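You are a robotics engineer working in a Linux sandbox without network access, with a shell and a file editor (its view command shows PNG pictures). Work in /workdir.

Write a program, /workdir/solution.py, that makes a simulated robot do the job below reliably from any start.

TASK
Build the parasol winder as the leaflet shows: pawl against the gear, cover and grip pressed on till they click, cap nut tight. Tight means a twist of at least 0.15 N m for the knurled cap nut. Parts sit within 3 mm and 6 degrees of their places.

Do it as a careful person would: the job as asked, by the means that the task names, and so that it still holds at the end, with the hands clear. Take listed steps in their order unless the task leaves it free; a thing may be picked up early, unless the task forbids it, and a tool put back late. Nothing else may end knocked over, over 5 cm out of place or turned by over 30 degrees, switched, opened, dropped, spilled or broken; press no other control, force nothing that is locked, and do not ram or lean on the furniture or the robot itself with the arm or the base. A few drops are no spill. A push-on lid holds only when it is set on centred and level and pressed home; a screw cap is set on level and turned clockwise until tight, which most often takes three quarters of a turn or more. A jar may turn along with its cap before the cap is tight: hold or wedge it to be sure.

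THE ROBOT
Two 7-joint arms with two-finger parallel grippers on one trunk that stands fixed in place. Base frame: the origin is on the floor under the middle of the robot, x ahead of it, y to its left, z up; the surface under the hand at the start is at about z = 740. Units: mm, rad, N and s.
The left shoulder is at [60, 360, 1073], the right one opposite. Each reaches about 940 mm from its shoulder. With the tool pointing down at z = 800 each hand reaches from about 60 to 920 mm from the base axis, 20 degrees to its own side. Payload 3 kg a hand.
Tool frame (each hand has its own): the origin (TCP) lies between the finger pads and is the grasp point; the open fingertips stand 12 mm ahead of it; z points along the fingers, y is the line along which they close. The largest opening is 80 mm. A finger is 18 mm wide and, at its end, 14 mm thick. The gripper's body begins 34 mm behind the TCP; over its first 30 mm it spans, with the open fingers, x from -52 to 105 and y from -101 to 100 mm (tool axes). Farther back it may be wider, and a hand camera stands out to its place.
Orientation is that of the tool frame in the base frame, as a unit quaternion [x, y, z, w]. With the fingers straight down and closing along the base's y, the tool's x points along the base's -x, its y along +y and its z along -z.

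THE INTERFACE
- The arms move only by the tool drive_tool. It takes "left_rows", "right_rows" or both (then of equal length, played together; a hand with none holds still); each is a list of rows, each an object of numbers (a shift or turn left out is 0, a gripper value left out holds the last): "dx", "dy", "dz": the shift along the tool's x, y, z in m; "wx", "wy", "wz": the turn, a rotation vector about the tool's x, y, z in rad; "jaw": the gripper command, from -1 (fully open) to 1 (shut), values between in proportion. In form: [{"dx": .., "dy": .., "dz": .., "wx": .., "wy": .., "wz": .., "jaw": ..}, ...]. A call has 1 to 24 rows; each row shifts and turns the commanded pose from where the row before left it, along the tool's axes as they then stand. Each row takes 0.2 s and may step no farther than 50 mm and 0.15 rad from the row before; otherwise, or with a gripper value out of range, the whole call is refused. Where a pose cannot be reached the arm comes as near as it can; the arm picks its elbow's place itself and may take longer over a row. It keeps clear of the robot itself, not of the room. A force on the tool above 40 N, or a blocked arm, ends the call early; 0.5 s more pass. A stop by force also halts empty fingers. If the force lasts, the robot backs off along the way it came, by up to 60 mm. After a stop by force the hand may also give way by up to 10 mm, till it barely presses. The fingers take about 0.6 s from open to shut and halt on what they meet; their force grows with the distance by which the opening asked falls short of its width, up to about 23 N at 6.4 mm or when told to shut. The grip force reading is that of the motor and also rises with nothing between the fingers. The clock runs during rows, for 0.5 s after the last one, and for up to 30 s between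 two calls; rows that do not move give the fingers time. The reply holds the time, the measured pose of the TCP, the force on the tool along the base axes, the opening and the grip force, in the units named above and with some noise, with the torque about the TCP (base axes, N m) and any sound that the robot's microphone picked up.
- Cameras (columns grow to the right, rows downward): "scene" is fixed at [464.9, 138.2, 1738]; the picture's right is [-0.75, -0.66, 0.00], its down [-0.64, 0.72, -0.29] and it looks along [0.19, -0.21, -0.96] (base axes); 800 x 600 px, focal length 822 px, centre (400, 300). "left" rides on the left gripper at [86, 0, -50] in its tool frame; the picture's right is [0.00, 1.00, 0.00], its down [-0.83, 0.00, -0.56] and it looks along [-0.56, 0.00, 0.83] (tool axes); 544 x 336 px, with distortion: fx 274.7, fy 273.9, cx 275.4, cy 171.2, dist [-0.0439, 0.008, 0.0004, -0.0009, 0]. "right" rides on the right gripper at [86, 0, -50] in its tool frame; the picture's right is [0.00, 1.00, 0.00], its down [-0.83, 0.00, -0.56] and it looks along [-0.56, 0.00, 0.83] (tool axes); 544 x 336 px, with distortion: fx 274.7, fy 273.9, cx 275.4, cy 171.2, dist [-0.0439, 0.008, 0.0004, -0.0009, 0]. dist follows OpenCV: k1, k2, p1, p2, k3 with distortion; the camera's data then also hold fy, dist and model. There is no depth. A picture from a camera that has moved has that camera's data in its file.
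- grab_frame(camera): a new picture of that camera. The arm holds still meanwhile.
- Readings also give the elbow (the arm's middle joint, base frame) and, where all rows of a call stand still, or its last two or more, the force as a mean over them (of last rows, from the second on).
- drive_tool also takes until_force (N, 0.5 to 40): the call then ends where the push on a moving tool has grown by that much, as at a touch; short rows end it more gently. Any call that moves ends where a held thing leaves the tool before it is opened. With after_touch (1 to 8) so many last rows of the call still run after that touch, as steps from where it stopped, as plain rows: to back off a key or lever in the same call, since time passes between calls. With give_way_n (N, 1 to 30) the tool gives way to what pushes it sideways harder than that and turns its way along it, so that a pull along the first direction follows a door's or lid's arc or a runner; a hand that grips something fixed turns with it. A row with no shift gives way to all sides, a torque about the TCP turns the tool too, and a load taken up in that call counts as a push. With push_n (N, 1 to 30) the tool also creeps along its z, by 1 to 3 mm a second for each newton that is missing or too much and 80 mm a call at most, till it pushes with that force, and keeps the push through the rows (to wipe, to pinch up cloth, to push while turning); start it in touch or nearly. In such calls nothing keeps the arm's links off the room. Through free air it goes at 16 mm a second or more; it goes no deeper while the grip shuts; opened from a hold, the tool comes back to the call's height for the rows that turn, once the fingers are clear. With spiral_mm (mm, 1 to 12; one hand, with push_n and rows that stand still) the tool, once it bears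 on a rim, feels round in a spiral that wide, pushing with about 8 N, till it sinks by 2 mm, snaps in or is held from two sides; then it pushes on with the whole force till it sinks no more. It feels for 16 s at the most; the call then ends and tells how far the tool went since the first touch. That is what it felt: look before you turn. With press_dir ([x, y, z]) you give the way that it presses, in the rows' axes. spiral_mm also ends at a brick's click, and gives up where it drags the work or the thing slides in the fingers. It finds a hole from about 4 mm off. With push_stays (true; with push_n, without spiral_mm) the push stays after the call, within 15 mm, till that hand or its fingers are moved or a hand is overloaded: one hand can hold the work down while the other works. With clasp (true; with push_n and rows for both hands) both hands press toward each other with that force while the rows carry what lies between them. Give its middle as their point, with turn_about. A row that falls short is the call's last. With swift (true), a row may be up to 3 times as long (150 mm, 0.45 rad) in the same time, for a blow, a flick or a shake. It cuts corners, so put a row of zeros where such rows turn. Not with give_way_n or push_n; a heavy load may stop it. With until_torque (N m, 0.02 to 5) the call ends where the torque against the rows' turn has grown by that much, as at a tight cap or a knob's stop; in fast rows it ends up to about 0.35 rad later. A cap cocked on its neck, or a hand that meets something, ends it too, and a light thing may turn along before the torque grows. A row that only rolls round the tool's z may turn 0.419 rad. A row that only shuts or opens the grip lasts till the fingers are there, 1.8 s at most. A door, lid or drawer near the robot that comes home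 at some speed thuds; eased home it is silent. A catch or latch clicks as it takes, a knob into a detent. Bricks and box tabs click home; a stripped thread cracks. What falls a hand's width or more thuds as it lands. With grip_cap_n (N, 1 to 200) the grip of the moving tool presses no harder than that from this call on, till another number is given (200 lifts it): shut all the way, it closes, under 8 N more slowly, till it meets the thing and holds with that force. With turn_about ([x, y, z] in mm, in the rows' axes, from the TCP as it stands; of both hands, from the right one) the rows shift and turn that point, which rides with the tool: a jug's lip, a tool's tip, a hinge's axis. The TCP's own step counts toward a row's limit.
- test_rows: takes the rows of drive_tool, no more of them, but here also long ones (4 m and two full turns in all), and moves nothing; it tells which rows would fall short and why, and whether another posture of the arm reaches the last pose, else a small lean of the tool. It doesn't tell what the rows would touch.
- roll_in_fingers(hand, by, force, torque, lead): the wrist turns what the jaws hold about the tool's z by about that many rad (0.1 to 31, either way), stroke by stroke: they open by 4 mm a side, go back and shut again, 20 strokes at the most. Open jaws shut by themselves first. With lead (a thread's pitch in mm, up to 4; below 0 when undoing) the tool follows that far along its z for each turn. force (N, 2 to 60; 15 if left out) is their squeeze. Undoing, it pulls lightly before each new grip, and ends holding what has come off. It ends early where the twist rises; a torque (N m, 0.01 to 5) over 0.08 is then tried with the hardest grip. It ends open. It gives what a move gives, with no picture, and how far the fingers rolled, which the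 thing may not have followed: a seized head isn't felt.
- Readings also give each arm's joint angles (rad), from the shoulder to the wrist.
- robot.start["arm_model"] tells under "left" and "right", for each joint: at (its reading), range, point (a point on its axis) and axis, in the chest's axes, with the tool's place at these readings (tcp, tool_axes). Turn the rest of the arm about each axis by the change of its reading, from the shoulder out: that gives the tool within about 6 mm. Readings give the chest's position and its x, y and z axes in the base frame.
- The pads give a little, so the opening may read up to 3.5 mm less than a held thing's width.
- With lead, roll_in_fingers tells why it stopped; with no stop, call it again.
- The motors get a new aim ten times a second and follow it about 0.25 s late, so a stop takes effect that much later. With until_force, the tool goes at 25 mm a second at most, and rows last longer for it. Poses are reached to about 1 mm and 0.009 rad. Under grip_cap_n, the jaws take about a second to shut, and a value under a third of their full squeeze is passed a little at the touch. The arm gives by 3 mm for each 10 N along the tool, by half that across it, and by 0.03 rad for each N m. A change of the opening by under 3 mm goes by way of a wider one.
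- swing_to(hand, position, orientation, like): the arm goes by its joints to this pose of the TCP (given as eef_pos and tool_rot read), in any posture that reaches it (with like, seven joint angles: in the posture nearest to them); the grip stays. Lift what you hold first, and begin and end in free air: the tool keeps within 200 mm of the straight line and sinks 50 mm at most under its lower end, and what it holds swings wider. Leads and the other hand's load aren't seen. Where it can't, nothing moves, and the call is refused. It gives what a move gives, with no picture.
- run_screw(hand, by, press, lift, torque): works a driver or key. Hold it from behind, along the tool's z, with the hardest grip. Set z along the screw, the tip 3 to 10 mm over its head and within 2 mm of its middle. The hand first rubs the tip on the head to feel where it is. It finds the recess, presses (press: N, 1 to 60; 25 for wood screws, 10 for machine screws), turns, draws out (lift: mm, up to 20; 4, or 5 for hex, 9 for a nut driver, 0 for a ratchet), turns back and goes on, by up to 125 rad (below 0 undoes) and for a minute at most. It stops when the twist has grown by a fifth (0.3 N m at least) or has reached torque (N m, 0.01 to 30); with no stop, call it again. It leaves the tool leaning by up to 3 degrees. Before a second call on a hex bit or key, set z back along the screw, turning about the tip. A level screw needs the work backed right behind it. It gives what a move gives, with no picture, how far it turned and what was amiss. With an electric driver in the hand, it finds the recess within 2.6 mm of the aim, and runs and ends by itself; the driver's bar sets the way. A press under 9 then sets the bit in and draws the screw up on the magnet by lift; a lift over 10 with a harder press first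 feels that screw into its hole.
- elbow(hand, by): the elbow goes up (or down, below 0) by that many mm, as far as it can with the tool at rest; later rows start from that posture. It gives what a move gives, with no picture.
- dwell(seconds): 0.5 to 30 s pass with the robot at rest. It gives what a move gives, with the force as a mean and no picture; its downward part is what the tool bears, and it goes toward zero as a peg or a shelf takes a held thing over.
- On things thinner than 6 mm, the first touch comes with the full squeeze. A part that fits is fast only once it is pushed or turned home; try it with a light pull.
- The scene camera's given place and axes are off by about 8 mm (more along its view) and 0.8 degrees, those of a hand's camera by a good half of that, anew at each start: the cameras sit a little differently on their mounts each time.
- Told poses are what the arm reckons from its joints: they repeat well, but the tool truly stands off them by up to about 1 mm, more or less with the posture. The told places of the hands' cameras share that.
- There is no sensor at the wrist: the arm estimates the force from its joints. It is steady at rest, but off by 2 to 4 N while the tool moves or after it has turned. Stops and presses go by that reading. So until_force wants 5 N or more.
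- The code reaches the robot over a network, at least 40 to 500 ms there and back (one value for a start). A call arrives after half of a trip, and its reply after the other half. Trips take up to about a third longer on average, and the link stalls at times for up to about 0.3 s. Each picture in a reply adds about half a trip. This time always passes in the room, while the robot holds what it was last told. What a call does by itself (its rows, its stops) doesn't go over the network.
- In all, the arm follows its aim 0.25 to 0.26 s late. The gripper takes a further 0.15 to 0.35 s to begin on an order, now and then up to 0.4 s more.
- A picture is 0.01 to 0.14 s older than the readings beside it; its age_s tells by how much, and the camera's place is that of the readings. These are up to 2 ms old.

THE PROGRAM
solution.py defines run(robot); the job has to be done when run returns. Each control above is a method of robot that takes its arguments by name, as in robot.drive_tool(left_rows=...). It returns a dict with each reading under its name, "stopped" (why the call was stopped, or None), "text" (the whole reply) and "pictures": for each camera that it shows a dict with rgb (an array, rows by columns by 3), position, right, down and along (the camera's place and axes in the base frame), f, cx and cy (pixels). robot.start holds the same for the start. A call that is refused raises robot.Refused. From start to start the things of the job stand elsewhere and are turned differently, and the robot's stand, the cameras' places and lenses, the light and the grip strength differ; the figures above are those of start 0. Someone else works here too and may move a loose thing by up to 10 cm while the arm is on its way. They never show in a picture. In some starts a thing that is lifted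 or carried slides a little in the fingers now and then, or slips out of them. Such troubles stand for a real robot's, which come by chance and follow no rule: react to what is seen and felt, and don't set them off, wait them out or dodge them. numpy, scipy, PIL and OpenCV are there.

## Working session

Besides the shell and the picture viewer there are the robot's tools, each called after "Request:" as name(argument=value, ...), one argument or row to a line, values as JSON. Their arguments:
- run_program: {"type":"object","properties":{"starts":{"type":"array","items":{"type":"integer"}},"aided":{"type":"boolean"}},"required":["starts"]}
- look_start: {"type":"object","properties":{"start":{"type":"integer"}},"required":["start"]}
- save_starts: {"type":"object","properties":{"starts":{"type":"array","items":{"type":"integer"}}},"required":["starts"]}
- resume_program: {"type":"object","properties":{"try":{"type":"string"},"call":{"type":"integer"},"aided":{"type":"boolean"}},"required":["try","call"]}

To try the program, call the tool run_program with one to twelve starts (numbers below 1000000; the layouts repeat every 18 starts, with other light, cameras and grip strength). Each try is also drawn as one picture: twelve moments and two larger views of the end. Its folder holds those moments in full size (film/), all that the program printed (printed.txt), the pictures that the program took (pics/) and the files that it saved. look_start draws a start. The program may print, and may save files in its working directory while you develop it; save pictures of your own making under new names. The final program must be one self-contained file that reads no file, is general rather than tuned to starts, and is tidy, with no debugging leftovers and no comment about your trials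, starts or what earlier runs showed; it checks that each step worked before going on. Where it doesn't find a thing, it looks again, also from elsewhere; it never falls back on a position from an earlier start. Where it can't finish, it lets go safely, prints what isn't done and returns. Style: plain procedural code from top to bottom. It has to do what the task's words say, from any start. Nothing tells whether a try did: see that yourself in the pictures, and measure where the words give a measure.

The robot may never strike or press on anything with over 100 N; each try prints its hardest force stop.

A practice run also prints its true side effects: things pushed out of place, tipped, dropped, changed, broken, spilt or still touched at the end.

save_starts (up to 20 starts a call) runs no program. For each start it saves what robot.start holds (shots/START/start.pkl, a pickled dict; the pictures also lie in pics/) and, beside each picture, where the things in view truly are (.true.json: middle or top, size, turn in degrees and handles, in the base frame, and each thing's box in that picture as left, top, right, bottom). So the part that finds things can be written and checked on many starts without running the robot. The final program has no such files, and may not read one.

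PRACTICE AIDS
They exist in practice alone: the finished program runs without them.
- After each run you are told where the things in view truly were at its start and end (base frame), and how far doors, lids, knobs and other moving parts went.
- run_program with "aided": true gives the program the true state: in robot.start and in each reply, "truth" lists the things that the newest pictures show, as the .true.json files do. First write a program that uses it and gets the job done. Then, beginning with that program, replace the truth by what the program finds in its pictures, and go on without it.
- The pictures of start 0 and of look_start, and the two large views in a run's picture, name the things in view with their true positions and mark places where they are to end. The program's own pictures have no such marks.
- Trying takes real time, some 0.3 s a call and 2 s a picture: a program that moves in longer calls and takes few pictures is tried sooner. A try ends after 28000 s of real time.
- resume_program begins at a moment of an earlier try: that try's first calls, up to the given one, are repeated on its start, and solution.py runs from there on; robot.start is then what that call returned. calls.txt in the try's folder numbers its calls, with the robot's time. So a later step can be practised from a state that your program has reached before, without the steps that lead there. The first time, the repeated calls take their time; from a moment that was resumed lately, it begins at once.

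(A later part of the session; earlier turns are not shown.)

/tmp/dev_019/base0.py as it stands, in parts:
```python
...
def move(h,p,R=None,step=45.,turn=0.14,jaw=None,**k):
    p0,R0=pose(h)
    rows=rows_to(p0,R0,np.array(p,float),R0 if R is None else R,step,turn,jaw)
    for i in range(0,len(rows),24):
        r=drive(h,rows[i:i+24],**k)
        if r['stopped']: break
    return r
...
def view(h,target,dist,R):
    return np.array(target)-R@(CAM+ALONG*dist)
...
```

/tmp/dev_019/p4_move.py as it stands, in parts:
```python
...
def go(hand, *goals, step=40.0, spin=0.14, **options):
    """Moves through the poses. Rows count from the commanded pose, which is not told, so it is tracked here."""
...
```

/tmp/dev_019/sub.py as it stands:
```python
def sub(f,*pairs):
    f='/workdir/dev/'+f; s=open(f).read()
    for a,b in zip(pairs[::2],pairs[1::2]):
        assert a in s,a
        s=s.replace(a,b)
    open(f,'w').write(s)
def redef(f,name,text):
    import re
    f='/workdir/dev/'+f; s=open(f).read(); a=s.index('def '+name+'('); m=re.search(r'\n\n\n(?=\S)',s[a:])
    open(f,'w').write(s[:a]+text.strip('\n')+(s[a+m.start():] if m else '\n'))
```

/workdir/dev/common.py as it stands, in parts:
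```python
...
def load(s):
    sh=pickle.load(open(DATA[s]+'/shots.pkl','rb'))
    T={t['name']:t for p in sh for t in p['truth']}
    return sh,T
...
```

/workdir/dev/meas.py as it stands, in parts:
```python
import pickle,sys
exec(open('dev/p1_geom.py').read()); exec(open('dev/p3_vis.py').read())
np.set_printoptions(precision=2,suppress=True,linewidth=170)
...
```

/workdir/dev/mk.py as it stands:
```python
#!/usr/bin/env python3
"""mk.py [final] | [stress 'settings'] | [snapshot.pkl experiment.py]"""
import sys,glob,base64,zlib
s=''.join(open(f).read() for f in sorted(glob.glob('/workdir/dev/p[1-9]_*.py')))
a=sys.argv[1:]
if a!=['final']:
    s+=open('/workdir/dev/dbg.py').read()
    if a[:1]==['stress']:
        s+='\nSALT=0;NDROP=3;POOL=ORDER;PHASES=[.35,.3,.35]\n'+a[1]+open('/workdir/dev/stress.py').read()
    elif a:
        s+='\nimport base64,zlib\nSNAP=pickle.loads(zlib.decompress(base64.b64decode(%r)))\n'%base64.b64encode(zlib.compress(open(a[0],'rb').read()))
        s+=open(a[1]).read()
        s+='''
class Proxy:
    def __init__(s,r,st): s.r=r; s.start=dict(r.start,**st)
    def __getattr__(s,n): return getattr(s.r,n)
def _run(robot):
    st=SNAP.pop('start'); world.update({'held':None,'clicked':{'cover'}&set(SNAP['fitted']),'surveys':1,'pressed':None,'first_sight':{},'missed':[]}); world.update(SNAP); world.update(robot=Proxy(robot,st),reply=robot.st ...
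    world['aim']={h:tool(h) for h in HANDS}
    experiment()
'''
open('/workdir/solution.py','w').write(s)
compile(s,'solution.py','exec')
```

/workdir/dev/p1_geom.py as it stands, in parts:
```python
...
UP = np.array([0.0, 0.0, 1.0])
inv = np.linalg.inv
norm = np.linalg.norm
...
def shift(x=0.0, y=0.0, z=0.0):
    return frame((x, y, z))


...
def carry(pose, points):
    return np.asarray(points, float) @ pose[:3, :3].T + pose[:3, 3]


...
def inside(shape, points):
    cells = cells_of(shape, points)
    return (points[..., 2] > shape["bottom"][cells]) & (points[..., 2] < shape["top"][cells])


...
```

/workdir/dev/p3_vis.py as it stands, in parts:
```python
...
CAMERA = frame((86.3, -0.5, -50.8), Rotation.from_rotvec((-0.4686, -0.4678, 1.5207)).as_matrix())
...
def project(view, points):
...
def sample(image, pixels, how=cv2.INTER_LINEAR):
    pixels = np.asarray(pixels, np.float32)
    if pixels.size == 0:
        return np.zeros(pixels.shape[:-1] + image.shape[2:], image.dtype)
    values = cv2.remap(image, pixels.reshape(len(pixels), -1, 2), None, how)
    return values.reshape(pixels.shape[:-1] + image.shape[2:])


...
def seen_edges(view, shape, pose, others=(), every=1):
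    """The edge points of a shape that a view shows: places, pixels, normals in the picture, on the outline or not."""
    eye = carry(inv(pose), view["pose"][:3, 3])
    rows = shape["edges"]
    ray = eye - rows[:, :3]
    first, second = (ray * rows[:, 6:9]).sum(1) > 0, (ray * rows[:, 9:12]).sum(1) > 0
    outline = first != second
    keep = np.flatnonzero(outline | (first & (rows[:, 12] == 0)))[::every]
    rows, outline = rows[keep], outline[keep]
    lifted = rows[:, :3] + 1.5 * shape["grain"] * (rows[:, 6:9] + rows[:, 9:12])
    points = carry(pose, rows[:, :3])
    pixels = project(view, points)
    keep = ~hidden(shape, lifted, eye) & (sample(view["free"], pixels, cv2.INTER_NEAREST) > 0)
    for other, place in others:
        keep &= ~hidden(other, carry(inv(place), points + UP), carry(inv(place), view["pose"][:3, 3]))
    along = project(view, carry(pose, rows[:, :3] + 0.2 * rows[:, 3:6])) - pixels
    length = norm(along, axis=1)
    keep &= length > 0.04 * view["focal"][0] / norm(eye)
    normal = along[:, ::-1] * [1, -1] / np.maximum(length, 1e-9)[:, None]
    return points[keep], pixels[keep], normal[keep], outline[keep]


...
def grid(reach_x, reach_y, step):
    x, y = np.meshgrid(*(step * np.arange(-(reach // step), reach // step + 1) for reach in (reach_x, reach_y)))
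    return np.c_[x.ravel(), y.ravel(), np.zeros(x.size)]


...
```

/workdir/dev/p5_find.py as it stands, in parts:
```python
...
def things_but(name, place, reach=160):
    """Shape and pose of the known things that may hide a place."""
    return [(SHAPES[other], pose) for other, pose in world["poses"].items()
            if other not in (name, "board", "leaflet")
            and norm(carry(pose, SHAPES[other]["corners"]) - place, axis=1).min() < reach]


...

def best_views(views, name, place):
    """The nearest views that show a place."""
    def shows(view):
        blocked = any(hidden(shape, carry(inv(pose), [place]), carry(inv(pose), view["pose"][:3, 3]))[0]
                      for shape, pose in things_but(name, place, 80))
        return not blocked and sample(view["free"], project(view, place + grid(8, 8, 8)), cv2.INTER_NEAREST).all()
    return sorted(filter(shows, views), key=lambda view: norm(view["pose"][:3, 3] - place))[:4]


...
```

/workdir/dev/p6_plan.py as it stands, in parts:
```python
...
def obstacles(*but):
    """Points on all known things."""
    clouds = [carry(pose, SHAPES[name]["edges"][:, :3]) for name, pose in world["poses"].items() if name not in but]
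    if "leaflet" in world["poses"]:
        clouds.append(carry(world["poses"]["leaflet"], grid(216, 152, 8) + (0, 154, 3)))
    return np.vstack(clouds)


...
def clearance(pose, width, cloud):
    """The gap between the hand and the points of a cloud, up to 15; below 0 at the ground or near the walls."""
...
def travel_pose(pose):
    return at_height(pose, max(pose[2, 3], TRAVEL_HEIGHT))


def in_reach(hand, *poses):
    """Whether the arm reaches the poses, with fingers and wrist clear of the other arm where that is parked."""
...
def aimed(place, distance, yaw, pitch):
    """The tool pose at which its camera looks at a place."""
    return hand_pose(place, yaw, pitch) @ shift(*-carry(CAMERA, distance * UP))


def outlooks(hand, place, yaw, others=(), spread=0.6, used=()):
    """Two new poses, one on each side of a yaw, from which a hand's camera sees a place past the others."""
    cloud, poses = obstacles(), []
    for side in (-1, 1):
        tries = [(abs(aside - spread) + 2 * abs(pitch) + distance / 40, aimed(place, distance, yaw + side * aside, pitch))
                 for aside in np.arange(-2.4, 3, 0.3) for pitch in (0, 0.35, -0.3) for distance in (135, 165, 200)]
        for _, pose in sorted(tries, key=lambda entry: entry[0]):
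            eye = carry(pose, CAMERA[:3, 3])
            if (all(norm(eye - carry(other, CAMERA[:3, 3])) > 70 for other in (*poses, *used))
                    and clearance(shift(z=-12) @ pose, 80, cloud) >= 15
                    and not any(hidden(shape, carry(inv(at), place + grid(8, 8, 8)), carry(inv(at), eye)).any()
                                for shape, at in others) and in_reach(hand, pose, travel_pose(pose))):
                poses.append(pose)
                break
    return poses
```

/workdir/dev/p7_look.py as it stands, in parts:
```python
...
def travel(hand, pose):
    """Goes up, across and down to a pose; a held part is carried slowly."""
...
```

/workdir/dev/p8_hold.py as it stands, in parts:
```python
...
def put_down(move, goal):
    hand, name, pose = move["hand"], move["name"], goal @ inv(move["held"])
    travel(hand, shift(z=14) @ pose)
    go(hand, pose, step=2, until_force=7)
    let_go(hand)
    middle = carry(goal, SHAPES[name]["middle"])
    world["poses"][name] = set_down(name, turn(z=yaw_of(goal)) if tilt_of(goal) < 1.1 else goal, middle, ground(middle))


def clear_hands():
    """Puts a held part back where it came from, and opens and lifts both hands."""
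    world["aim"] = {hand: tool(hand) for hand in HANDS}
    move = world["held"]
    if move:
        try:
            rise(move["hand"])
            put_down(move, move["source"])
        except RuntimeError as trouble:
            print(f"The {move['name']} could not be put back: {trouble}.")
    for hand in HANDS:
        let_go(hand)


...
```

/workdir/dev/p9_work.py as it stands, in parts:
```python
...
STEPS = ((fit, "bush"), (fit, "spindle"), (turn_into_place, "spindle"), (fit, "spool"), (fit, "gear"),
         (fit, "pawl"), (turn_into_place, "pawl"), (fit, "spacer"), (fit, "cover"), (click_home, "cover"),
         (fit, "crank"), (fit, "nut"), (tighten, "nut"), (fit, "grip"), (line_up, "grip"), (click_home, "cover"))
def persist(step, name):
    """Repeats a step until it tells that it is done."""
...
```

Request:
run_program(
  starts=[36,37,38,39,40,41,42,43],
  aided=false,
)

```text
start 36: the program ran to its end; ended at 1553 s after 993 calls; force stops 0; side effects: none; picture: runs/024_start36/film.png
truly, at the start (base frame, mm): small white bush middle [522.0, 17.0, 750.0], turned -124.0 degrees; winder spindle middle [754.0, -345.0, 782.0], turned 22.0 degrees; cord spool middle [550.0, -54.0, 749.0], turned 117.0 degrees; brass ratchet gear middle [576.0, -304.0, 755.0], turned 22.0 degrees; spacer sleeve middle [697.0, 213.0, 758.0], turned -107.0 degrees; crank arm middle [804.0, -138.0, 765.0], turned 131.0 degrees; red pawl middle [680.0, -272.0, 755.0], turned 49.0 degrees; beige winder cover middle [802.0, 223.0, 772.0], turned -105.0 degrees; knurled cap nut middle [722.0, -191.0, 759.0], turned -134.0 degrees; grey crank grip middle [758.0, -280.0, 770.0], turned -2.0 degrees; winder housing middle [660.0, -30.0, 798.0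], turned -90.0 degrees; winder job board middle [695.0, -30.0, 755.0], turned -90.0 degrees; winder leaflet middle [974.0, 1.0, 873.0], turned -89.0 degrees
truly, at the end (base frame, mm): spacer sleeve middle [660.0, -11.0, 851.0], turned -116.0 degrees; crank arm middle [660.0, -40.0, 872.0], turned -88.0 degrees; beige winder cover middle [660.0, -30.0, 829.0], turned -90.0 degrees; knurled cap nut middle [659.0, -11.0, 882.0], turned 84.0 degrees; grey crank grip middle [661.0, -71.0, 887.0], turned -38.0 degrees

start 37: the program ran to its end; ended at 1441 s after 869 calls; force stops 0; side effects: none; picture: runs/024_start37/film.png
truly, at the start (base frame, mm): small white bush middle [546.0, 207.0, 760.0], turned -45.0 degrees; winder spindle middle [757.0, -5.0, 793.0], turned -45.0 degrees; cord spool middle [467.0, 104.0, 749.0], turned -20.0 degrees; brass ratchet gear middle [521.0, -266.0, 755.0], turned -53.0 degrees; spacer sleeve middle [619.0, 290.0, 747.0], turned 151.0 degrees; crank arm middle [574.0, -366.0, 760.0], turned -95.0 degrees; red pawl middle [707.0, -262.0, 755.0], turned -29.0 degrees; beige winder cover middle [728.0, 138.0, 772.0], turned 165.0 degrees; knurled cap nut middle [613.0, -208.0, 759.0], turned -35.0 degrees; grey crank grip middle [766.0, -242.0, 770.0], turned 35.0 degrees; winder housing middle [610.0, -30.0, 798.0], turned -90.0 degrees; winder job board middle [645.0, -30.0, 755.0], turned -90.0 degrees
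truly, at the end (base frame, mm): spacer sleeve middle [611.0, -12.0, 851.0], turned 146.0 degrees; crank arm middle [610.0, -41.0, 871.0], turned -92.0 degrees; beige winder cover middle [610.0, -30.0, 829.0], turned -90.0 degrees; knurled cap nut middle [611.0, -12.0, 882.0], turned 178.0 degrees; grey crank grip middle [609.0, -72.0, 886.0], turned -19.0 degrees

start 38: the program ran to its end; ended at 1150 s after 777 calls; force stops 0; side effects: none; picture: runs/024_start38/film.png
truly, at the start (base frame, mm): small white bush middle [713.0, 289.0, 749.0], turned -120.0 degrees; winder spindle middle [841.0, 31.0, 793.0], turned 101.0 degrees; cord spool middle [725.0, 211.0, 760.0], turned 124.0 degrees; brass ratchet gear middle [665.0, -275.0, 755.0], turned 90.0 degrees; spacer sleeve middle [610.0, -47.0, 751.0], turned 93.0 degrees; crank arm middle [840.0, -32.0, 765.0], turned -38.0 degrees; red pawl middle [798.0, -243.0, 755.0], turned -55.0 degrees; beige winder cover middle [851.0, 191.0, 772.0], turned -80.0 degrees; knurled cap nut middle [717.0, -219.0, 759.0], turned -150.0 degrees; grey crank grip middle [836.0, -309.0, 770.0], turned 178.0 degrees; winder housing middle [710.0, -30.0, 798.0], turned -90.0 degrees; winder job board middle [745.0, -30.0, 755.0], turned -90.0 degrees
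truly, at the end (base frame, mm): small white bush middle [710.0, -11.0, 805.0], turned -149.0 degrees; winder spindle middle [709.0, -11.0, 840.0], turned 29.0 degrees; cord spool middle [709.0, -11.0, 827.0], turned 90.0 degrees; brass ratchet gear middle [709.0, -11.0, 840.0], turned 90.0 degrees; spacer sleeve middle [610.0, -47.0, 751.0], turned 93.0 degrees; crank arm middle [840.0, -32.0, 765.0], turned -38.0 degrees; red pawl middle [731.0, -208.0, 756.0], turned -58.0 degrees; beige winder cover middle [851.0, 191.0, 772.0], turned -80.0 degrees; knurled cap nut middle [717.0, -219.0, 759.0], turned -150.0 degrees; grey crank grip middle [836.0, -309.0, 770.0], turned 178.0 degrees

start 39: the program ran to its end; ended at 1613 s after 1018 calls; force stops 0; side effects: none; picture: runs/024_start39/film.png
truly, at the start (base frame, mm): small white bush middle [508.0, 121.0, 749.0], turned 46.0 degrees; winder spindle middle [619.0, -249.0, 793.0], turned 84.0 degrees; cord spool middle [512.0, -1.0, 757.0], turned -58.0 degrees; brass ratchet gear middle [530.0, -176.0, 755.0], turned -152.0 degrees; spacer sleeve middle [530.0, 172.0, 758.0], turned 16.0 degrees; crank arm middle [712.0, -38.0, 765.0], turned -118.0 degrees; red pawl middle [655.0, -195.0, 755.0], turned 70.0 degrees; beige winder cover middle [739.0, 246.0, 772.0], turned 62.0 degrees; knurled cap nut middle [622.0, -129.0, 759.0], turned -170.0 degrees; grey crank grip middle [684.0, -263.0, 770.0], turned 110.0 degrees; winder housing middle [610.0, 20.0, 798.0], turned -90.0 degrees; winder job board middle [645.0, 20.0, 755.0], turned -90.0 degrees
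truly, at the end (base frame, mm): spacer sleeve middle [611.0, 39.0, 851.0], turned 64.0 degrees; crank arm middle [611.0, 10.0, 872.0], turned -91.0 degrees; beige winder cover middle [610.0, 21.0, 829.0], turned -90.0 degrees; knurled cap nut middle [611.0, 39.0, 882.0], turned 60.0 degrees; grey crank grip middle [610.0, -21.0, 887.0], turned 66.0 degrees

start 40: the program ran to its end; ended at 1534 s after 862 calls; force stops 0; side effects: none; picture: runs/024_start40/film.png
truly, at the start (base frame, mm): small white bush middle [722.0, 236.0, 760.0], turned -96.0 degrees; winder spindle middle [501.0, 192.0, 782.0], turned 86.0 degrees; cord spool middle [490.0, 355.0, 749.0], turned -158.0 degrees; brass ratchet gear middle [508.0, -162.0, 751.0], turned -120.0 degrees; spacer sleeve middle [735.0, 278.0, 758.0], turned 172.0 degrees; crank arm middle [625.0, -244.0, 754.0], turned 179.0 degrees; red pawl middle [619.0, -139.0, 755.0], turned -75.0 degrees; beige winder cover middle [710.0, 154.0, 772.0], turned 89.0 degrees; knurled cap nut middle [609.0, -81.0, 759.0], turned 84.0 degrees; grey crank grip middle [753.0, -144.0, 770.0], turned -44.0 degrees; winder housing middle [610.0, 70.0, 798.0], turned -90.0 degrees
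truly, at the end (base frame, mm): brass ratchet gear middle [611.0, 89.0, 840.0], turned -39.0 degrees; spacer sleeve middle [611.0, 89.0, 851.0], turned -169.0 degrees; crank arm middle [611.0, 60.0, 872.0], turned -91.0 degrees; beige winder cover middle [610.0, 70.0, 829.0], turned -90.0 degrees; knurled cap nut middle [611.0, 88.0, 882.0], turned 54.0 degrees; grey crank grip middle [611.0, 28.0, 886.0], turned -24.0 degrees; winder housing middle [610.0, 70.0, 798.0], turned -90.0 degrees

start 41: the program ran to its end; ended at 1672 s after 1043 calls; force stops 0; side effects: none; picture: runs/024_start41/film.png
truly, at the start (base frame, mm): small white bush middle [776.0, -103.0, 760.0], turned 127.0 degrees; winder spindle middle [553.0, -254.0, 782.0], turned 166.0 degrees; cord spool middle [636.0, 278.0, 757.0], turned -96.0 degrees; brass ratchet gear middle [457.0, -176.0, 744.0], turned -173.0 degrees; spacer sleeve middle [830.0, -127.0, 752.0], turned -91.0 degrees; crank arm middle [802.0, -199.0, 765.0], turned 157.0 degrees; red pawl middle [675.0, -253.0, 755.0], turned -161.0 degrees; beige winder cover middle [786.0, 182.0, 772.0], turned 94.0 degrees; knurled cap nut middle [680.0, -165.0, 759.0], turned -143.0 degrees; grey crank grip middle [737.0, -286.0, 770.0], turned -155.0 degrees; winder housing middle [660.0, -30.0, 798.0], turned -90.0 degrees; winder job board middle [695.0, -30.0, 755.0], turned -90.0 degrees
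truly, at the end (base frame, mm): spacer sleeve middle [660.0, -11.0, 851.0], turned -42.0 degrees; crank arm middle [660.0, -40.0, 871.0], turned -91.0 degrees; beige winder cover middle [660.0, -29.0, 829.0], turned -90.0 degrees; knurled cap nut middle [660.0, -12.0, 882.0], turned 149.0 degrees; grey crank grip middle [660.0, -72.0, 886.0], turned 160.0 degrees

start 42: the program ran to its end; ended at 1540 s after 885 calls; force stops 0; side effects: none; picture: runs/024_start42/film.png
truly, at the start (base frame, mm): small white bush middle [526.0, 287.0, 760.0], turned 174.0 degrees; winder spindle middle [757.0, 3.0, 793.0], turned -30.0 degrees; cord spool middle [509.0, 104.0, 756.0], turned -34.0 degrees; brass ratchet gear middle [529.0, -243.0, 755.0], turned -32.0 degrees; spacer sleeve middle [696.0, 125.0, 758.0], turned -142.0 degrees; crank arm middle [706.0, -293.0, 761.0], turned -19.0 degrees; red pawl middle [642.0, -248.0, 755.0], turned 92.0 degrees; beige winder cover middle [673.0, 274.0, 772.0], turned -17.0 degrees; knurled cap nut middle [613.0, -142.0, 759.0], turned -134.0 degrees; grey crank grip middle [765.0, -210.0, 770.0], turned -19.0 degrees; winder housing middle [610.0, 20.0, 798.0], turned -90.0 degrees; winder job board middle [645.0, 20.0, 755.0], turned -90.0 degrees
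truly, at the end (base frame, mm): spacer sleeve middle [609.0, 39.0, 851.0], turned -108.0 degrees; crank arm middle [609.0, 10.0, 871.0], turned -90.0 degrees; beige winder cover middle [610.0, 21.0, 829.0], turned -90.0 degrees; knurled cap nut middle [610.0, 38.0, 882.0], turned 53.0 degrees; grey crank grip middle [609.0, -22.0, 886.0], turned -44.0 degrees

start 43: the program ran to its end; ended at 1823 s after 981 calls; force stops 0; side effects: none; picture: runs/024_start43/film.png
truly, at the start (base frame, mm): small white bush middle [686.0, 346.0, 749.0], turned 180.0 degrees; winder spindle middle [653.0, -324.0, 782.0], turned 86.0 degrees; cord spool middle [689.0, 293.0, 760.0], turned 122.0 degrees; brass ratchet gear middle [426.0, -156.0, 744.0], turned 108.0 degrees; spacer sleeve middle [774.0, -35.0, 758.0], turned -59.0 degrees; crank arm middle [768.0, 61.0, 765.0], turned -71.0 degrees; red pawl middle [696.0, -192.0, 755.0], turned 51.0 degrees; beige winder cover middle [791.0, 197.0, 772.0], turned 101.0 degrees; knurled cap nut middle [733.0, -137.0, 759.0], turned -28.0 degrees; grey crank grip middle [748.0, -203.0, 770.0], turned 140.0 degrees; winder housing middle [660.0, 20.0, 798.0], turned -90.0 degrees; winder job board middle [695.0, 20.0, 755.0], turned -90.0 degrees
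truly, at the end (base frame, mm): spacer sleeve middle [661.0, 39.0, 851.0], turned -71.0 degrees; crank arm middle [660.0, 10.0, 871.0], turned -91.0 degrees; beige winder cover middle [660.0, 20.0, 829.0], turned -90.0 degrees; knurled cap nut middle [661.0, 38.0, 882.0], turned -156.0 degrees; grey crank grip middle [659.0, -22.0, 886.0], turned 89.0 degrees
```

```bash
cd /workdir; dev/sum 024 | cut -c1-400; dev/show 024_start38 | sed -n '/== gear/,$p' | cut -c1-220 | head -90
```

```text
## 024_start36: bush is not where it was seen.|twists 64 .. 0.7 1.5 2.0|[385, 386] maxF (9, 665)|END 10 {cover, grip} 1842
## 024_start37: twists 64 .. 0.4 1.7 2.4|[385, 386] maxF (8, 432)|END 10 {grip, cover} 1778
## 024_start38: bush is not where it was seen.|pawl fell|Stopped because the pawl was not found. Not done: fit the pawl, turn into place the pawl, fit the spacer, fit the cover, click home the cover, fit the crank, fit the nut, tighten the nut, fit the grip|[392, 385] maxF (10, 604)|END 4 set() 946
## 024_start39: spacer is not where it was seen.|twists 64 .. 0.8 1.2 2.5|[385, 385] maxF (10, 537)|END 10 {cover, grip} 1866
## 024_start40: twists 63 .. 0.2 0.6 1.9|[385, 396] maxF (10, 547)|END 10 {grip, cover} 1789
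## 024_start41: twists 65 .. 1.2 1.6 2.2|[386, 386] maxF (7, 958)|END 10 {grip, cover} 1914
## 024_start42: twists 64 .. 0.9 1.6 2.2|[385, 385] maxF (7, 879)|END 10 {cover, grip} 1890
## 024_start43: spindle fell|The spindle could not be put back: the spindle fell|twists 64 .. 0.5 1.7 2.2|[385, 385] maxF (21, 197)|END 10 {grip, cover} 2042
== gear call 378 t 557.9
search gear 2 0.57 [245.2 -43.6 3.9] yaw 120.3 lean [-0.1 0. ]
pick gear right fit z 16.0 pitch 0.0 yaws 75.0 75.0 open 14
grasped [-0.1 0.1 0.1] [0. 0.1 0.2] w 37.4 ag 0.59
inhand [-0.9 -0.5 -0.5] [ 0.1 0.6 -0.4] ag 0.51 [-18.3 0.6 145.7] yaw 120.7 lean [-0.7 -0.2]
CHECK gear 0.0 0.47 2 [-18.9 -1. 85. ] yaw -0.4 lean [-0.4 0.7] [-19.1 -0.9 121.8] yaw -0.6 lean [-0. -0.4]
== pawl call 423 t 633.2
search pawl 2 0.59 [212.5 89.6 4.9] yaw 34.6 lean [-0. -0.]
pick pawl right fit z 14.0 pitch 0.0 yaws -56.0 139.0 open 14
grasped [-0.4 -0.2 0.5] [-0. 0. -0.1] w 12.9 ag 0.64
# 447 [insert, travel] r [ 74.5 33.6 192.8] F [-3.4 -6.8 0.3] w 0.0 [heard: thud, the held thing left the tool; the commanded pose is now the measured one]
Trying again: the pawl slipped in or from the fingers.
== pawl call 449 t 678.0
CHECK pawl inf 0.21 2 [20.3 11.2 81.6] yaw -157.3 lean [0. 0.1] [-19.1 -0.9 121.8] yaw -0.6 lean [-0. -0.4]
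detect pawl [178. 21.1 5.8] yaw 29.2 lean [ 26.9 -62.1] [0.39]
search pawl 0 0.0 [178. 28.8 10.1] yaw 90.4 lean [0. 0.]
search pawl 0 0.0 [178. 28.8 10.1] yaw 90.4 lean [0. 0.]
detect cover [-223.2 140.2 20.9] yaw 10.7 lean [ 0.1 -0.1] [0.43]
detect crank [ 1.4 131.1 12.2] yaw 52.8 lean [ 0. -0.] [0.54]
detect nut [189.8 7.6 8. ] yaw 87.1 lean [0. 0.] [0.43]
detect grip [279.6 128.6 18.3] yaw 91.6 lean [-0. 0.] [0.25, 0.56]
detect spacer [ 17.6 -98.4 -0.2] yaw 89.7 lean [ -2.8 -33.6] [0.21, 0.03, 0.12]
CHECK pawl inf 0.21 2 [20. 11.1 81.9] yaw -158.8 lean [-0. 0.1] [-19.1 -0.9 121.8] yaw -0.6 lean [-0. -0.4]
detect pawl [178. 23.6 5. ] yaw 29.7 lean [ 26.6 -61.5] [0.43]
search pawl 0 0.0 [177.9 31.4 9.4] yaw 90.4 lean [0. 0.]
search pawl 0 0.0 [177.9 31.4 9.4] yaw 90.4 lean [0. 0.]
detect cover [-222.5 141.5 21.5] yaw 11.7 lean [ 0.2 -0.2] [0.4]
detect crank [ 1.6 131.6 12.4] yaw 52.6 lean [0. 0.] [0.58]
detect nut [189.6 9.5 7.5] yaw 121.2 lean [-0. -0.] [0.47]
detect grip [280. 128.7 19.4] yaw 84.4 lean [-0. -0.] [0.19, 0.45, 0.06, 0.09, 0.07]
detect spacer [ 18.7 -99.5 -2.4] yaw 91.3 lean [-0.3 14.6] [0.18, 0.12, 0.11, 0.09, 0.09]
CHECK pawl inf 0.18 2 [20.1 11.7 81.9] yaw -150.5 lean [ 0.1 -0.1] [-19.1 -0.9 121.8] yaw -0.6 lean [-0. -0.4]
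detect pawl [178.6 21.1 5.7] yaw 32.0 lean [ 31.7 -58.3] [0.49]
search pawl 0 0.0 [178.6 28.9 10.1] yaw 90.4 lean [0. 0.]
search pawl 0 0.0 [178.6 28.9 10.1] yaw 90.4 lean [0. 0.]
detect cover [-223.4 140.5 21.1] yaw 10.7 lean [ 0. -0.1] [0.44]
detect crank [ 1.8 131.4 12.6] yaw 52.6 lean [-0. -0.1] [0.44]
detect nut [189.9 7.2 8.4] yaw 87.2 lean [0. 0.] [0.41]
detect grip [279.7 126.3 20.1] yaw 95.5 lean [ 0. -0.] [0.23, 0.48, 0.1, 0.13]
detect spacer [ 14.4 -99.8 -1.1] yaw 88.6 lean [ -3.3 -30.8] [0.17, 0.06]
CHECK pawl inf 0.22 2 [20.3 11.3 81.2] yaw -109.0 lean [-0.2 0. ] [-19.1 -0.9 121.8] yaw -0.6 lean [-0. -0.4]
detect pawl [179.3 22. 5.5] yaw 34.3 lean [ 32.9 -56.8] [0.45]
search pawl 0 0.0 [179.2 29.8 9.8] yaw 90.4 lean [0. 0.]
search pawl 0 0.0 [179.2 29.8 9.8] yaw 90.4 lean [0. 0.]
detect cover [-224.1 140.4 21.5] yaw 10.7 lean [ 0. -0.2] [0.42]
detect crank [ 1.7 131.4 12.6] yaw 52.7 lean [ 0. -0.] [0.54]
detect nut [190.5 8.1 8.5] yaw 121.6 lean [-0. -0.] [0.45]
detect grip [280.3 127.2 20.3] yaw 86.9 lean [ 0. -0.] [0.22, 0.55]
detect spacer [ 19.7 -98.5 -3.4] yaw 88.8 lean [ 1.4 12.4] [0.19, 0.17, 0.08, 0.1]
Stopped because the pawl was not found. Not done: fit the pawl, turn into place the pawl, fit the spacer, fit the cover, click home the cover, fit the crank, fit the nut, tighten the nut, fit the grip, line up the grip, 
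elbows [392, 385] maxF (10, 604)
mem 238
END 4 set() 946
```

```bash
cd /workdir; for s in 36 38; do dev/show 024_start$s | sed -n '/detect bush/p;/== bush/,/== spindle/p' | cut -c1-220 | head -20; echo; done; dev/show 024_start39 | sed -n '/detect spacer/p;/== spacer/,/== cover/p' | cut -c1-220 | head -20; echo;  dev/show 024_start43 | sed -n '/== spindle/,/== spool/p' | cut -c1-220 | head -50
```

```text
detect bush [ -49.7 -145.7 -1.4] yaw 91.6 lean [-0. -0.] [0.28, 0.16, 0.12, 0.08]
== bush call 125 t 139.8
search bush 2 0.59 [ -47.5 -137.6 -0.9] yaw -29.5 lean [-27.8 -55.1]
search bush 4 0.55 [ -47.5 -137.6 -0.6] yaw -29.9 lean [-27.8 -55.4]
pick bush left aside t0.0 z1 z 22.0 pitch 0.7 yaws -29.0 -90.0 open 14
grasped [-0.1 0. -0.6] [-0.2 -0.1 -0.1] w 22.4 ag 0.54
== bush call 169 t 246.7
search bush 2 0.02 [ -85.1 -168.6 -1.3] yaw -91.4 lean [ 0. -0.]
search bush 4 0.03 [ -81.8 -161. -1.7] yaw -92.2 lean [0. 0.]
Trying again: the bush is not where it was seen.
== bush call 196 t 287.9
CHECK bush inf 0.1 2 [-18.5 2.5 56.9] yaw -0.4 lean [-0.2 -0.2]
detect bush [ -32.7 -196.1 -0.8] yaw 90.3 lean [ 0. -0.] [0.47]
detect bush [ -32.7 -196.1 -0.8] yaw 90.3 lean [ 0. -0.] [0.47]
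search bush 2 0.66 [ -34.5 -196.2 -1.5] yaw 91.2 lean [ 0. -0.1]
search bush 2 0.62 [ -34.9 -196.2 -1.5] yaw 94.6 lean [ 0. -0.1]
pick bush left fit z 24.0 pitch 0.0 yaws -82.0 -72.0 open 14
# 311 [pick_up, take_hold] l [ -35. -195.8 12.9] F [-1.4 0.8 0.8] w 23.8 [the held thing left the tool; the commanded pose is now the measured one]
grasped [0.1 0.5 0.3] [-0. 0.1 0. ] w 22.8 ag 0.6
inhand [-0.4 -0.2 -1.1] [ 0. -0.2 -2.3] ag 0.45 [-18.5 0.2 70.9] yaw 107.2 lean [-0.2 0.1]

detect bush [-320.3 0.3 -1. ] yaw 91.4 lean [-0. -0.] [0.6]
== bush call 127 t 152.8
search bush 2 0.12 [-316.1 7.1 -0.9] yaw 90.0 lean [71.5 -0. ]
search bush 4 0.11 [-316.6 6.4 -0.4] yaw 89.8 lean [69.4 -0.1]
Trying again: the bush is not where it was seen.
== bush call 158 t 235.3
CHECK bush inf 0.1 2 [-20.1 1. 58.4] yaw 0.4 lean [-0.2 -0.1]
detect bush [-363. 34.4 0.3] yaw 91.4 lean [-0. 0.] [0.6]
detect bush [-363. 34.4 0.3] yaw 91.4 lean [-0. 0.] [0.6]
search bush 2 0.61 [-360.4 37.9 -1.6] yaw 90.1 lean [ 0. -0.]
search bush 2 0.68 [-360.6 38. -1.8] yaw 90.9 lean [-0. -0.]
pick bush left fit z 24.0 pitch 0.0 yaws -48.0 -79.0 open 14
grasped [0.4 0.4 0.3] [-0. -0.1 0.1] w 22.4 ag 0.61
inhand [-0.2 -0.3 -0.1] [ 0. -0.3 2.5] ag 0.48 [-17.1 2.2 70.6] yaw 57.7 lean [-0.3 -0.3]
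# 281 [fit, insert] l [-19. -0.5 79.7] F [ 0.3 0.9 -0.3] w 22.4 [TOUCH]
# 282 [insert, press] l [-18.4 -1. 72.7] F [1. 0.6 1.3] w 22.4 [went: [-0.7, -0.5, -6.8], SANK]
CHECK bush 0.3 0.7 2 [-18.1 0.1 44.9] yaw -0.1 lean [-0.2 -0.9]
== spindle call 295 t 417.5

detect spacer [-153.5 -80.3 7.7] yaw 89.5 lean [ 0. -0.] [0.44, 0.11, 0.1, 0.09, 0.09, 0.08]
== spacer call 413 t 632.1
search spacer 2 0.05 [-157.1 -69.7 11.9] yaw 23.5 lean [ 23.5 -66.5]
search spacer 4 0.03 [-144.5 -70. 10.9] yaw 4.9 lean [ 4.9 -84.8]
Trying again: the spacer is not where it was seen.
== spacer call 439 t 674.5
CHECK spacer inf 0.16 2 [-18.2 -0.3 91.6] yaw -0.3 lean [-0. -0.3] [-18.4 -0.8 121.7] yaw -0.9 lean [-0.1 0.6]
detect spacer [-127.4 -50.8 7.5] yaw 90.3 lean [ 0. -0.] [0.5, 0.5, 0.5, 0.18, 0.2, 0.18, 0.16, 0.16, 0.24]
detect spacer [-127.4 -50.8 7.5] yaw 90.3 lean [ 0. -0.] [0.5, 0.5, 0.5, 0.18, 0.2, 0.18, 0.16, 0.16, 0.24]
search spacer 2 0.48 [-125.6 -50.7 6.9] yaw 91.5 lean [-0. -0.1]
search spacer 2 0.48 [-125.5 -50.7 6.7] yaw 89.0 lean [-0. -0.1]
pick spacer left fit z 16.0 pitch 0.17 yaws -87.0 -26.0 open 11
grasped [-0.1 0.6 0.4] [-0. -0. -0.] w 22.0 ag 0.39
inhand [-0.4 0.1 -0.6] [-0. 2.3 0.5] ag 0.43 [-17.7 0.7 145.8] yaw 149.2 lean [1.2 1.9]
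CHECK spacer 0.6 0.57 2 [-17.8 -1.1 93.6] yaw 0.4 lean [-0.2 -1.1] [-18.2 -1.1 121.6] yaw 0.6 lean [0.1 0.4]
== cover call 578 t 867.6

== spindle call 170 t 286.5
search spindle 2 0.4 [343.6 -4.7 31.3] yaw 116.4 lean [-0. 0.]
pick spindle right fit z 60.0 pitch 0.0 yaws 26.0 90.0 open 14
grasped [-0.2 -0.1 0.5] [ 0.1 -0. -0.1] w 10.8 ag 0.56
Trying again: the spindle slipped in or from the fingers.
The spindle could not be put back: the spindle slipped in or from the fingers.
== spindle call 200 t 344.0
CHECK spindle inf 0.16 2 [-18.7 -1.9 47.1] yaw -4.3 lean [0.3 0.7]
detect spindle [345. -4.9 31.5] yaw 107.7 lean [0.1 0. ] [0.37, 0.11, 0.09, 0.11, 0.14, 0.1, 0.12]
search spindle 2 0.45 [343.4 -4.8 31.1] yaw 117.8 lean [-0. 0.1]
search spindle 2 0.44 [343.6 -5. 31.4] yaw 117.4 lean [-0. -0.]
pick spindle right fit z 60.0 pitch 0.0 yaws 27.0 90.0 open 14
grasped [-0. 0.1 0.3] [ 0.1 0. -0.2] w 10.8 ag 0.52
inhand [ 0.2 -0.2 -0.1] [ 0.3 0.1 -0.8] ag 0.46 [-19.4 0.8 77.9] yaw -179.4 lean [ 0.1 -0.3]
CHECK spindle 0.5 0.49 2 [-17.9 0.8 47.9] yaw -1.7 lean [-0.2 0. ]
== turn_into_place call 332 t 571.2
== spool call 332 t 571.2
```

```bash
cd /workdir; export OMP_NUM_THREADS=1; python3 - <<'E'
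import pickle,numpy as np
np.set_printoptions(precision=1,suppress=True)
J=pickle.load(open('runs/024_start43/joints.pkl','rb'))
for j in J:
    if 186<=j[0]<=202: r=j[3]['right']; print(j[0],j[1],j[2],r[0][:3,3],r[3],r[5],j[4])
J=pickle.load(open('runs/024_start36/joints.pkl','rb'))
for j in J:
    if 308<=j[0]<=318: r=j[3]['left']; print(j[0],j[1],j[2],r[0][:3,3],r[3],r[5],j[4])
E
sed -n '188,201p' runs/024_start43/calls.txt | cut -c1-250; grep -c "could not be put back" runs/0[12]*/printed.txt | grep -v ":0"
```

```text
186 swing_to fit/pick_up/take_hold/travel/swing [ 652.9 -322.4  945.1] [ 1.1 -1.  -1.1] 25.1 317.3
187 drive_tool fit/pick_up/take_hold/travel/drive [ 652.4 -322.5  846.8] [ 1.2 -1.3 -0.4] 25.1 319.2
188 dwell fit/pick_up/take_hold [ 652.5 -322.5  846.9] [ 1.7 -1.5 -0.5] 25.1 320.6
190 drive_tool fit/pick_up/take_hold/drive [ 652.9 -322.6  801.4] [-0.9 -0.2  1.4] 25.1 324.4
191 dwell fit/pick_up/take_hold [ 652.8 -322.6  801.4] [-1.1 -0.3  1.4] 25.1 325.8
192 drive_tool fit/pick_up/take_hold/drive [ 652.8 -322.6  801.3] [-1.5 -0.2  1.1] 10.8 328.9
193 drive_tool fit/pick_up/take_hold/drive [ 652.8 -322.6  801.3] [-1.4 -0.2  1. ] 10.8 330.2
194 drive_tool fit/pick_up/drive [ 652.6 -322.9  826.3] [ 1.1  0.3 -3.3] 11.2 332.1
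195 drive_tool fit/pick_up/drive [ 652.2 -322.3  944.8] [ 1.3 -0.3 -1.7] 6.5 334.1
196 drive_tool clear_hands/put_down/travel/drive [ 655.8 -321.9  826.8] [-1.4  0.5 21. ] 6.5 336.6
197 drive_tool clear_hands/let_go/drive [ 655.9 -321.9  826.8] [-1.2  0.6 20.7] 6.5 337.6
198 drive_tool clear_hands/let_go/drive [ 655.8 -321.9  827. ] [ 1.2  0.7 -0.8] 13.6 339.9
199 drive_tool clear_hands/let_go/rise/rise/drive [ 652.8 -322.2  840. ] [ 1.5  0.  -1.8] 13.6 342.0
200 drive_tool clear_hands/let_go/rise/rise/drive [ 652.4 -322.3  945.3] [ 0.1  0.  -1.2] 13.6 344.0
201 drive_tool fit/inspect/drive [ 652.5 -322.3  945.2] [-0.3  0.1 -1.3] 79.7 345.9
202 swing_to fit/inspect/travel/swing [ 660.5 -143.6  945. ] [ 2.4 -0.7 -0.6] 79.7 348.1
309 drive_tool fit/pick_up/take_hold/drive [463.1   4.2 763.9] [-1.5  0.6  0.5] 38.3 425.9
310 dwell fit/pick_up/take_hold [463.1   4.2 763.8] [-1.5  0.8  0.6] 38.3 426.9
311 drive_tool fit/pick_up/take_hold/drive [463.1   4.2 763.8] [-1.4  0.8  0.8] 23.8 430.7
312 drive_tool fit/pick_up/take_hold/drive [463.1   4.2 763.8] [-1.4  0.6  0.6] 22.8 432.1
313 drive_tool fit/pick_up/drive [463.3   4.  788.1] [ 1.2 -0.1  0.6] 22.8 433.7
314 drive_tool fit/pick_up/drive [462.8   3.9 945.3] [ 1.8 -2.   0.7] 22.8 435.9
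315 drive_tool fit/insert/travel/drive [659.7 -11.1 844.2] [ 1.5 -2.9 -1.3] 22.8 439.1
316 dwell fit/insert [659.8 -11.1 844.5] [ 1.6 -3.1 -1.2] 22.8 440.2
318 drive_tool fit/insert/drive [659.5 -11.4 834.5] [ 1.2 -2.3 -1.9] 22.8 442.1
188 320.6 s dwell
189 320.9 s grab_frame
190 324.4 s drive_tool
191 325.8 s dwell
192 328.9 s drive_tool
193 330.2 s drive_tool
194 332.1 s drive_tool
195 334.1 s drive_tool
196 336.6 s drive_tool
197 337.6 s drive_tool
198 339.9 s drive_tool
199 342.0 s drive_tool
200 344.0 s drive_tool
201 345.9 s drive_tool
runs/023_start3/printed.txt:1
runs/024_start43/printed.txt:1
```

```bash
cd /workdir; export OMP_NUM_THREADS=1 OPENBLAS_NUM_THREADS=1; cat > /tmp/e.py <<'E'
exec(open('/workdir/dev/sub.py').read())
redef('p3_vis.py','hidden','''
def hidden(things, points, eye):
    """Which points an eye cannot see for the things, each given as shape and pose."""
    blocked = np.zeros(len(points), bool)
    for shape, pose in things:
        starts = carry(inv(pose), points)
        rays = carry(inv(pose), eye) - starts
        rays /= norm(rays, axis=1)[:, None]
        steps = np.geomspace(3 * shape["grain"], shape["span"], 36)
        blocked |= inside(shape, starts[:, None] + steps[:, None] * rays[:, None]).any(1)
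    return blocked
''')
sub('p3_vis.py','''    keep = ~hidden(shape, lifted, eye) & (sample(view["free"], pixels, cv2.INTER_NEAREST) > 0)
    for other, place in others:
        keep &= ~hidden(other, carry(inv(place), points + UP), carry(inv(place), view["pose"][:3, 3]))
''','''    keep = ~hidden([(shape, np.eye(4))], lifted, eye) & ~hidden(others, points + UP, view["pose"][:3, 3])
    keep &= sample(view["free"], pixels, cv2.INTER_NEAREST) > 0
''')
redef('p5_find.py','best_views','''
def best_views(views, name, place):
    """The nearest views that show a place."""
    others = things_but(name, place, 80)
    views = [view for view in views if not hidden(others, [place], view["pose"][:3, 3]).any()
             and sample(view["free"], project(view, place + grid(8, 8, 8)), cv2.INTER_NEAREST).all()]
    return sorted(views, key=lambda view: norm(view["pose"][:3, 3] - place))[:4]
''')
redef('p6_plan.py','outlooks','''
def outlooks(hand, place, yaw, others=(), spread=0.6, used=()):
    """Two new poses, one on each side of a yaw, from which a hand's camera best sees a place past the others."""
    cloud, poses = obstacles(), []
    for side in (-1, 1):
        tries = []
        for aside, pitch, distance in product(np.arange(-2.4, 3, 0.3), (0, 0.35, -0.3), (135, 165, 200)):
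            pose = aimed(place, distance, yaw + side * aside, pitch)
            unseen = hidden(others, place + grid(8, 8, 8), carry(pose, CAMERA[:3, 3])).sum()
            tries.append((abs(aside - spread) + 2 * abs(pitch) + distance / 40 + 2 * unseen, pose))
        for _, pose in sorted(tries, key=lambda entry: entry[0]):
            if (all(norm(carry(pose, CAMERA[:3, 3]) - carry(other, CAMERA[:3, 3])) > 70 for other in (*poses, *used))
                    and clearance(shift(z=-12) @ pose, 80, cloud) >= 15 and in_reach(hand, pose, travel_pose(pose))):
                poses.append(pose)
                break
    return poses
''')
sub('p8_hold.py','''    travel(hand, shift(z=14) @ pose)
    go(hand, pose, step=2, until_force=7)''','''    travel(hand, shift(z=40) @ pose)
    go(hand, pose, step=2, until_force=7)''','''    if move:
        try:
''','''    if move:
        move["aside"] = True
        try:
''')
E
python3 /tmp/e.py; grep -n "hidden(" dev/p*.py dev/*.py | sort -u | cut -c1-150; ls dev/x*.py; cat $(ls -t dev/x*.py | head -1)
cat > dev/x20.py <<'E'
def experiment():
    for st in STEPS[5:8]: persist(*st)
E
python3 dev/mk.py runs/024_start38/w449.pkl dev/x20.py; sed -n '446,451p' runs/024_start38/calls.txt
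```

```text
dev/p3_vis.py:65:def hidden(things, points, eye):
dev/p3_vis.py:89:    keep = ~hidden([(shape, np.eye(4))], lifted, eye) & ~hidden(others, points + UP, view["pose"][:3, 3])
dev/p5_find.py:241:    views = [view for view in views if not hidden(others, [place], view["pose"][:3, 3]).any()
dev/p6_plan.py:247:            unseen = hidden(others, place + grid(8, 8, 8), carry(pose, CAMERA[:3, 3])).sum()
dev/x1.py
dev/x2.py
dev/x3.py
dev/x4.py
dev/x5.py
def experiment():
    h='right'; H=world['housing'][h]
    def pin(): return carry(inv(H)@world['poses']['crank'],(60.3,0,24))
    say('stale',pin())
    inspect('left','crank'); say('left',carry(inv(world['housing']['left'])@world['poses']['crank'],(60.3,0,24)))
    inspect(h,'crank'); say('fresh',pin())
    move=next_move('grip'); pick_up(move)
    goal=target('grip',move['goal']); home=goal@inv(move['held'])
    travel(h,shift(z=36)@home)
    for dx,dy in [(0,0),(0.8,0),(-0.8,0),(0,0.8),(0,-0.8),(1.5,0),(-1.5,0),(0,1.5),(0,-1.5),(0,0)]:
        v=look(h,True); SH[-1]['held']=move['held']
        old=pin()
        world['poses']['crank']=refine([v],SHAPES['crank'],world['poses']['crank'],(0.5,1,0.05,0.001,0.001,0.03),(6,5,4,3,2),[(SHAPES['grip'],v['tool']@move['held']),(SHAPES['nut'],world['poses']['nut'])],H[:3,:3])
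        home=target('grip',move['goal'])@inv(move['held']); aim=home@shift(dx,dy)
        go(h,shift(z=22)@aim,step=3); e1=(inv(home)@tool(h))[:3,3]
        ok=go(h,at_height(world['aim'][h],home[2,3]+10),step=1,until_force=5); e2=(inv(home)@tool(h))[:3,3]
        say('TRY',dx,dy,'pin',pin(),'before',e1,'after',e2,ok,'F',reading(h,'ft_force'),tr('crank'))
        go(h,at_height(world['aim'][h],home[2,3]+36),step=3)
446 671.2 s drive_tool
447 675.9 s drive_tool
448 676.7 s drive_tool
449 678.0 s drive_tool
450 679.7 s drive_tool
451 681.7 s swing_to
```

Request:
resume_program(
  try="024_start38",
  call=449,
  aided=true,
)

```text
start 38: the program ran to its end; ended at 1879 s after 788 calls; force stops 0; side effects: none; picture: runs/025_start38/film.png
truly, at the start (base frame, mm): small white bush middle [713.0, 289.0, 749.0], turned -120.0 degrees; winder spindle middle [841.0, 31.0, 793.0], turned 101.0 degrees; cord spool middle [725.0, 211.0, 760.0], turned 124.0 degrees; brass ratchet gear middle [665.0, -275.0, 755.0], turned 90.0 degrees; spacer sleeve middle [610.0, -47.0, 751.0], turned 93.0 degrees; crank arm middle [840.0, -32.0, 765.0], turned -38.0 degrees; red pawl middle [798.0, -243.0, 755.0], turned -55.0 degrees; beige winder cover middle [851.0, 191.0, 772.0], turned -80.0 degrees; knurled cap nut middle [717.0, -219.0, 759.0], turned -150.0 degrees; grey crank grip middle [836.0, -309.0, 770.0], turned 178.0 degrees; winder housing middle [710.0, -30.0, 798.0], turned -90.0 degrees; winder job board middle [745.0, -30.0, 755.0], turned -90.0 degrees
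truly, at the end (base frame, mm): winder spindle middle [709.0, -11.0, 840.0], turned 29.0 degrees; cord spool middle [709.0, -11.0, 827.0], turned 90.0 degrees; brass ratchet gear middle [709.0, -11.0, 840.0], turned 90.0 degrees; spacer sleeve middle [710.0, -10.0, 851.0], turned -131.0 degrees; crank arm middle [840.0, -32.0, 765.0], turned -38.0 degrees; red pawl middle [716.0, -43.0, 840.0], turned 130.0 degrees; beige winder cover middle [851.0, 191.0, 772.0], turned -80.0 degrees; knurled cap nut middle [695.0, -215.0, 759.0], turned -148.0 degrees; grey crank grip middle [836.0, -309.0, 770.0], turned 178.0 degrees; winder housing middle [710.0, -30.0, 798.0], turned -90.0 degrees; winder job board middle [745.0, -30.0, 755.0], turned -90.0 degrees; winder leaflet middle [1016.0, -54.0, 873.0], turned -90.0 degrees
```

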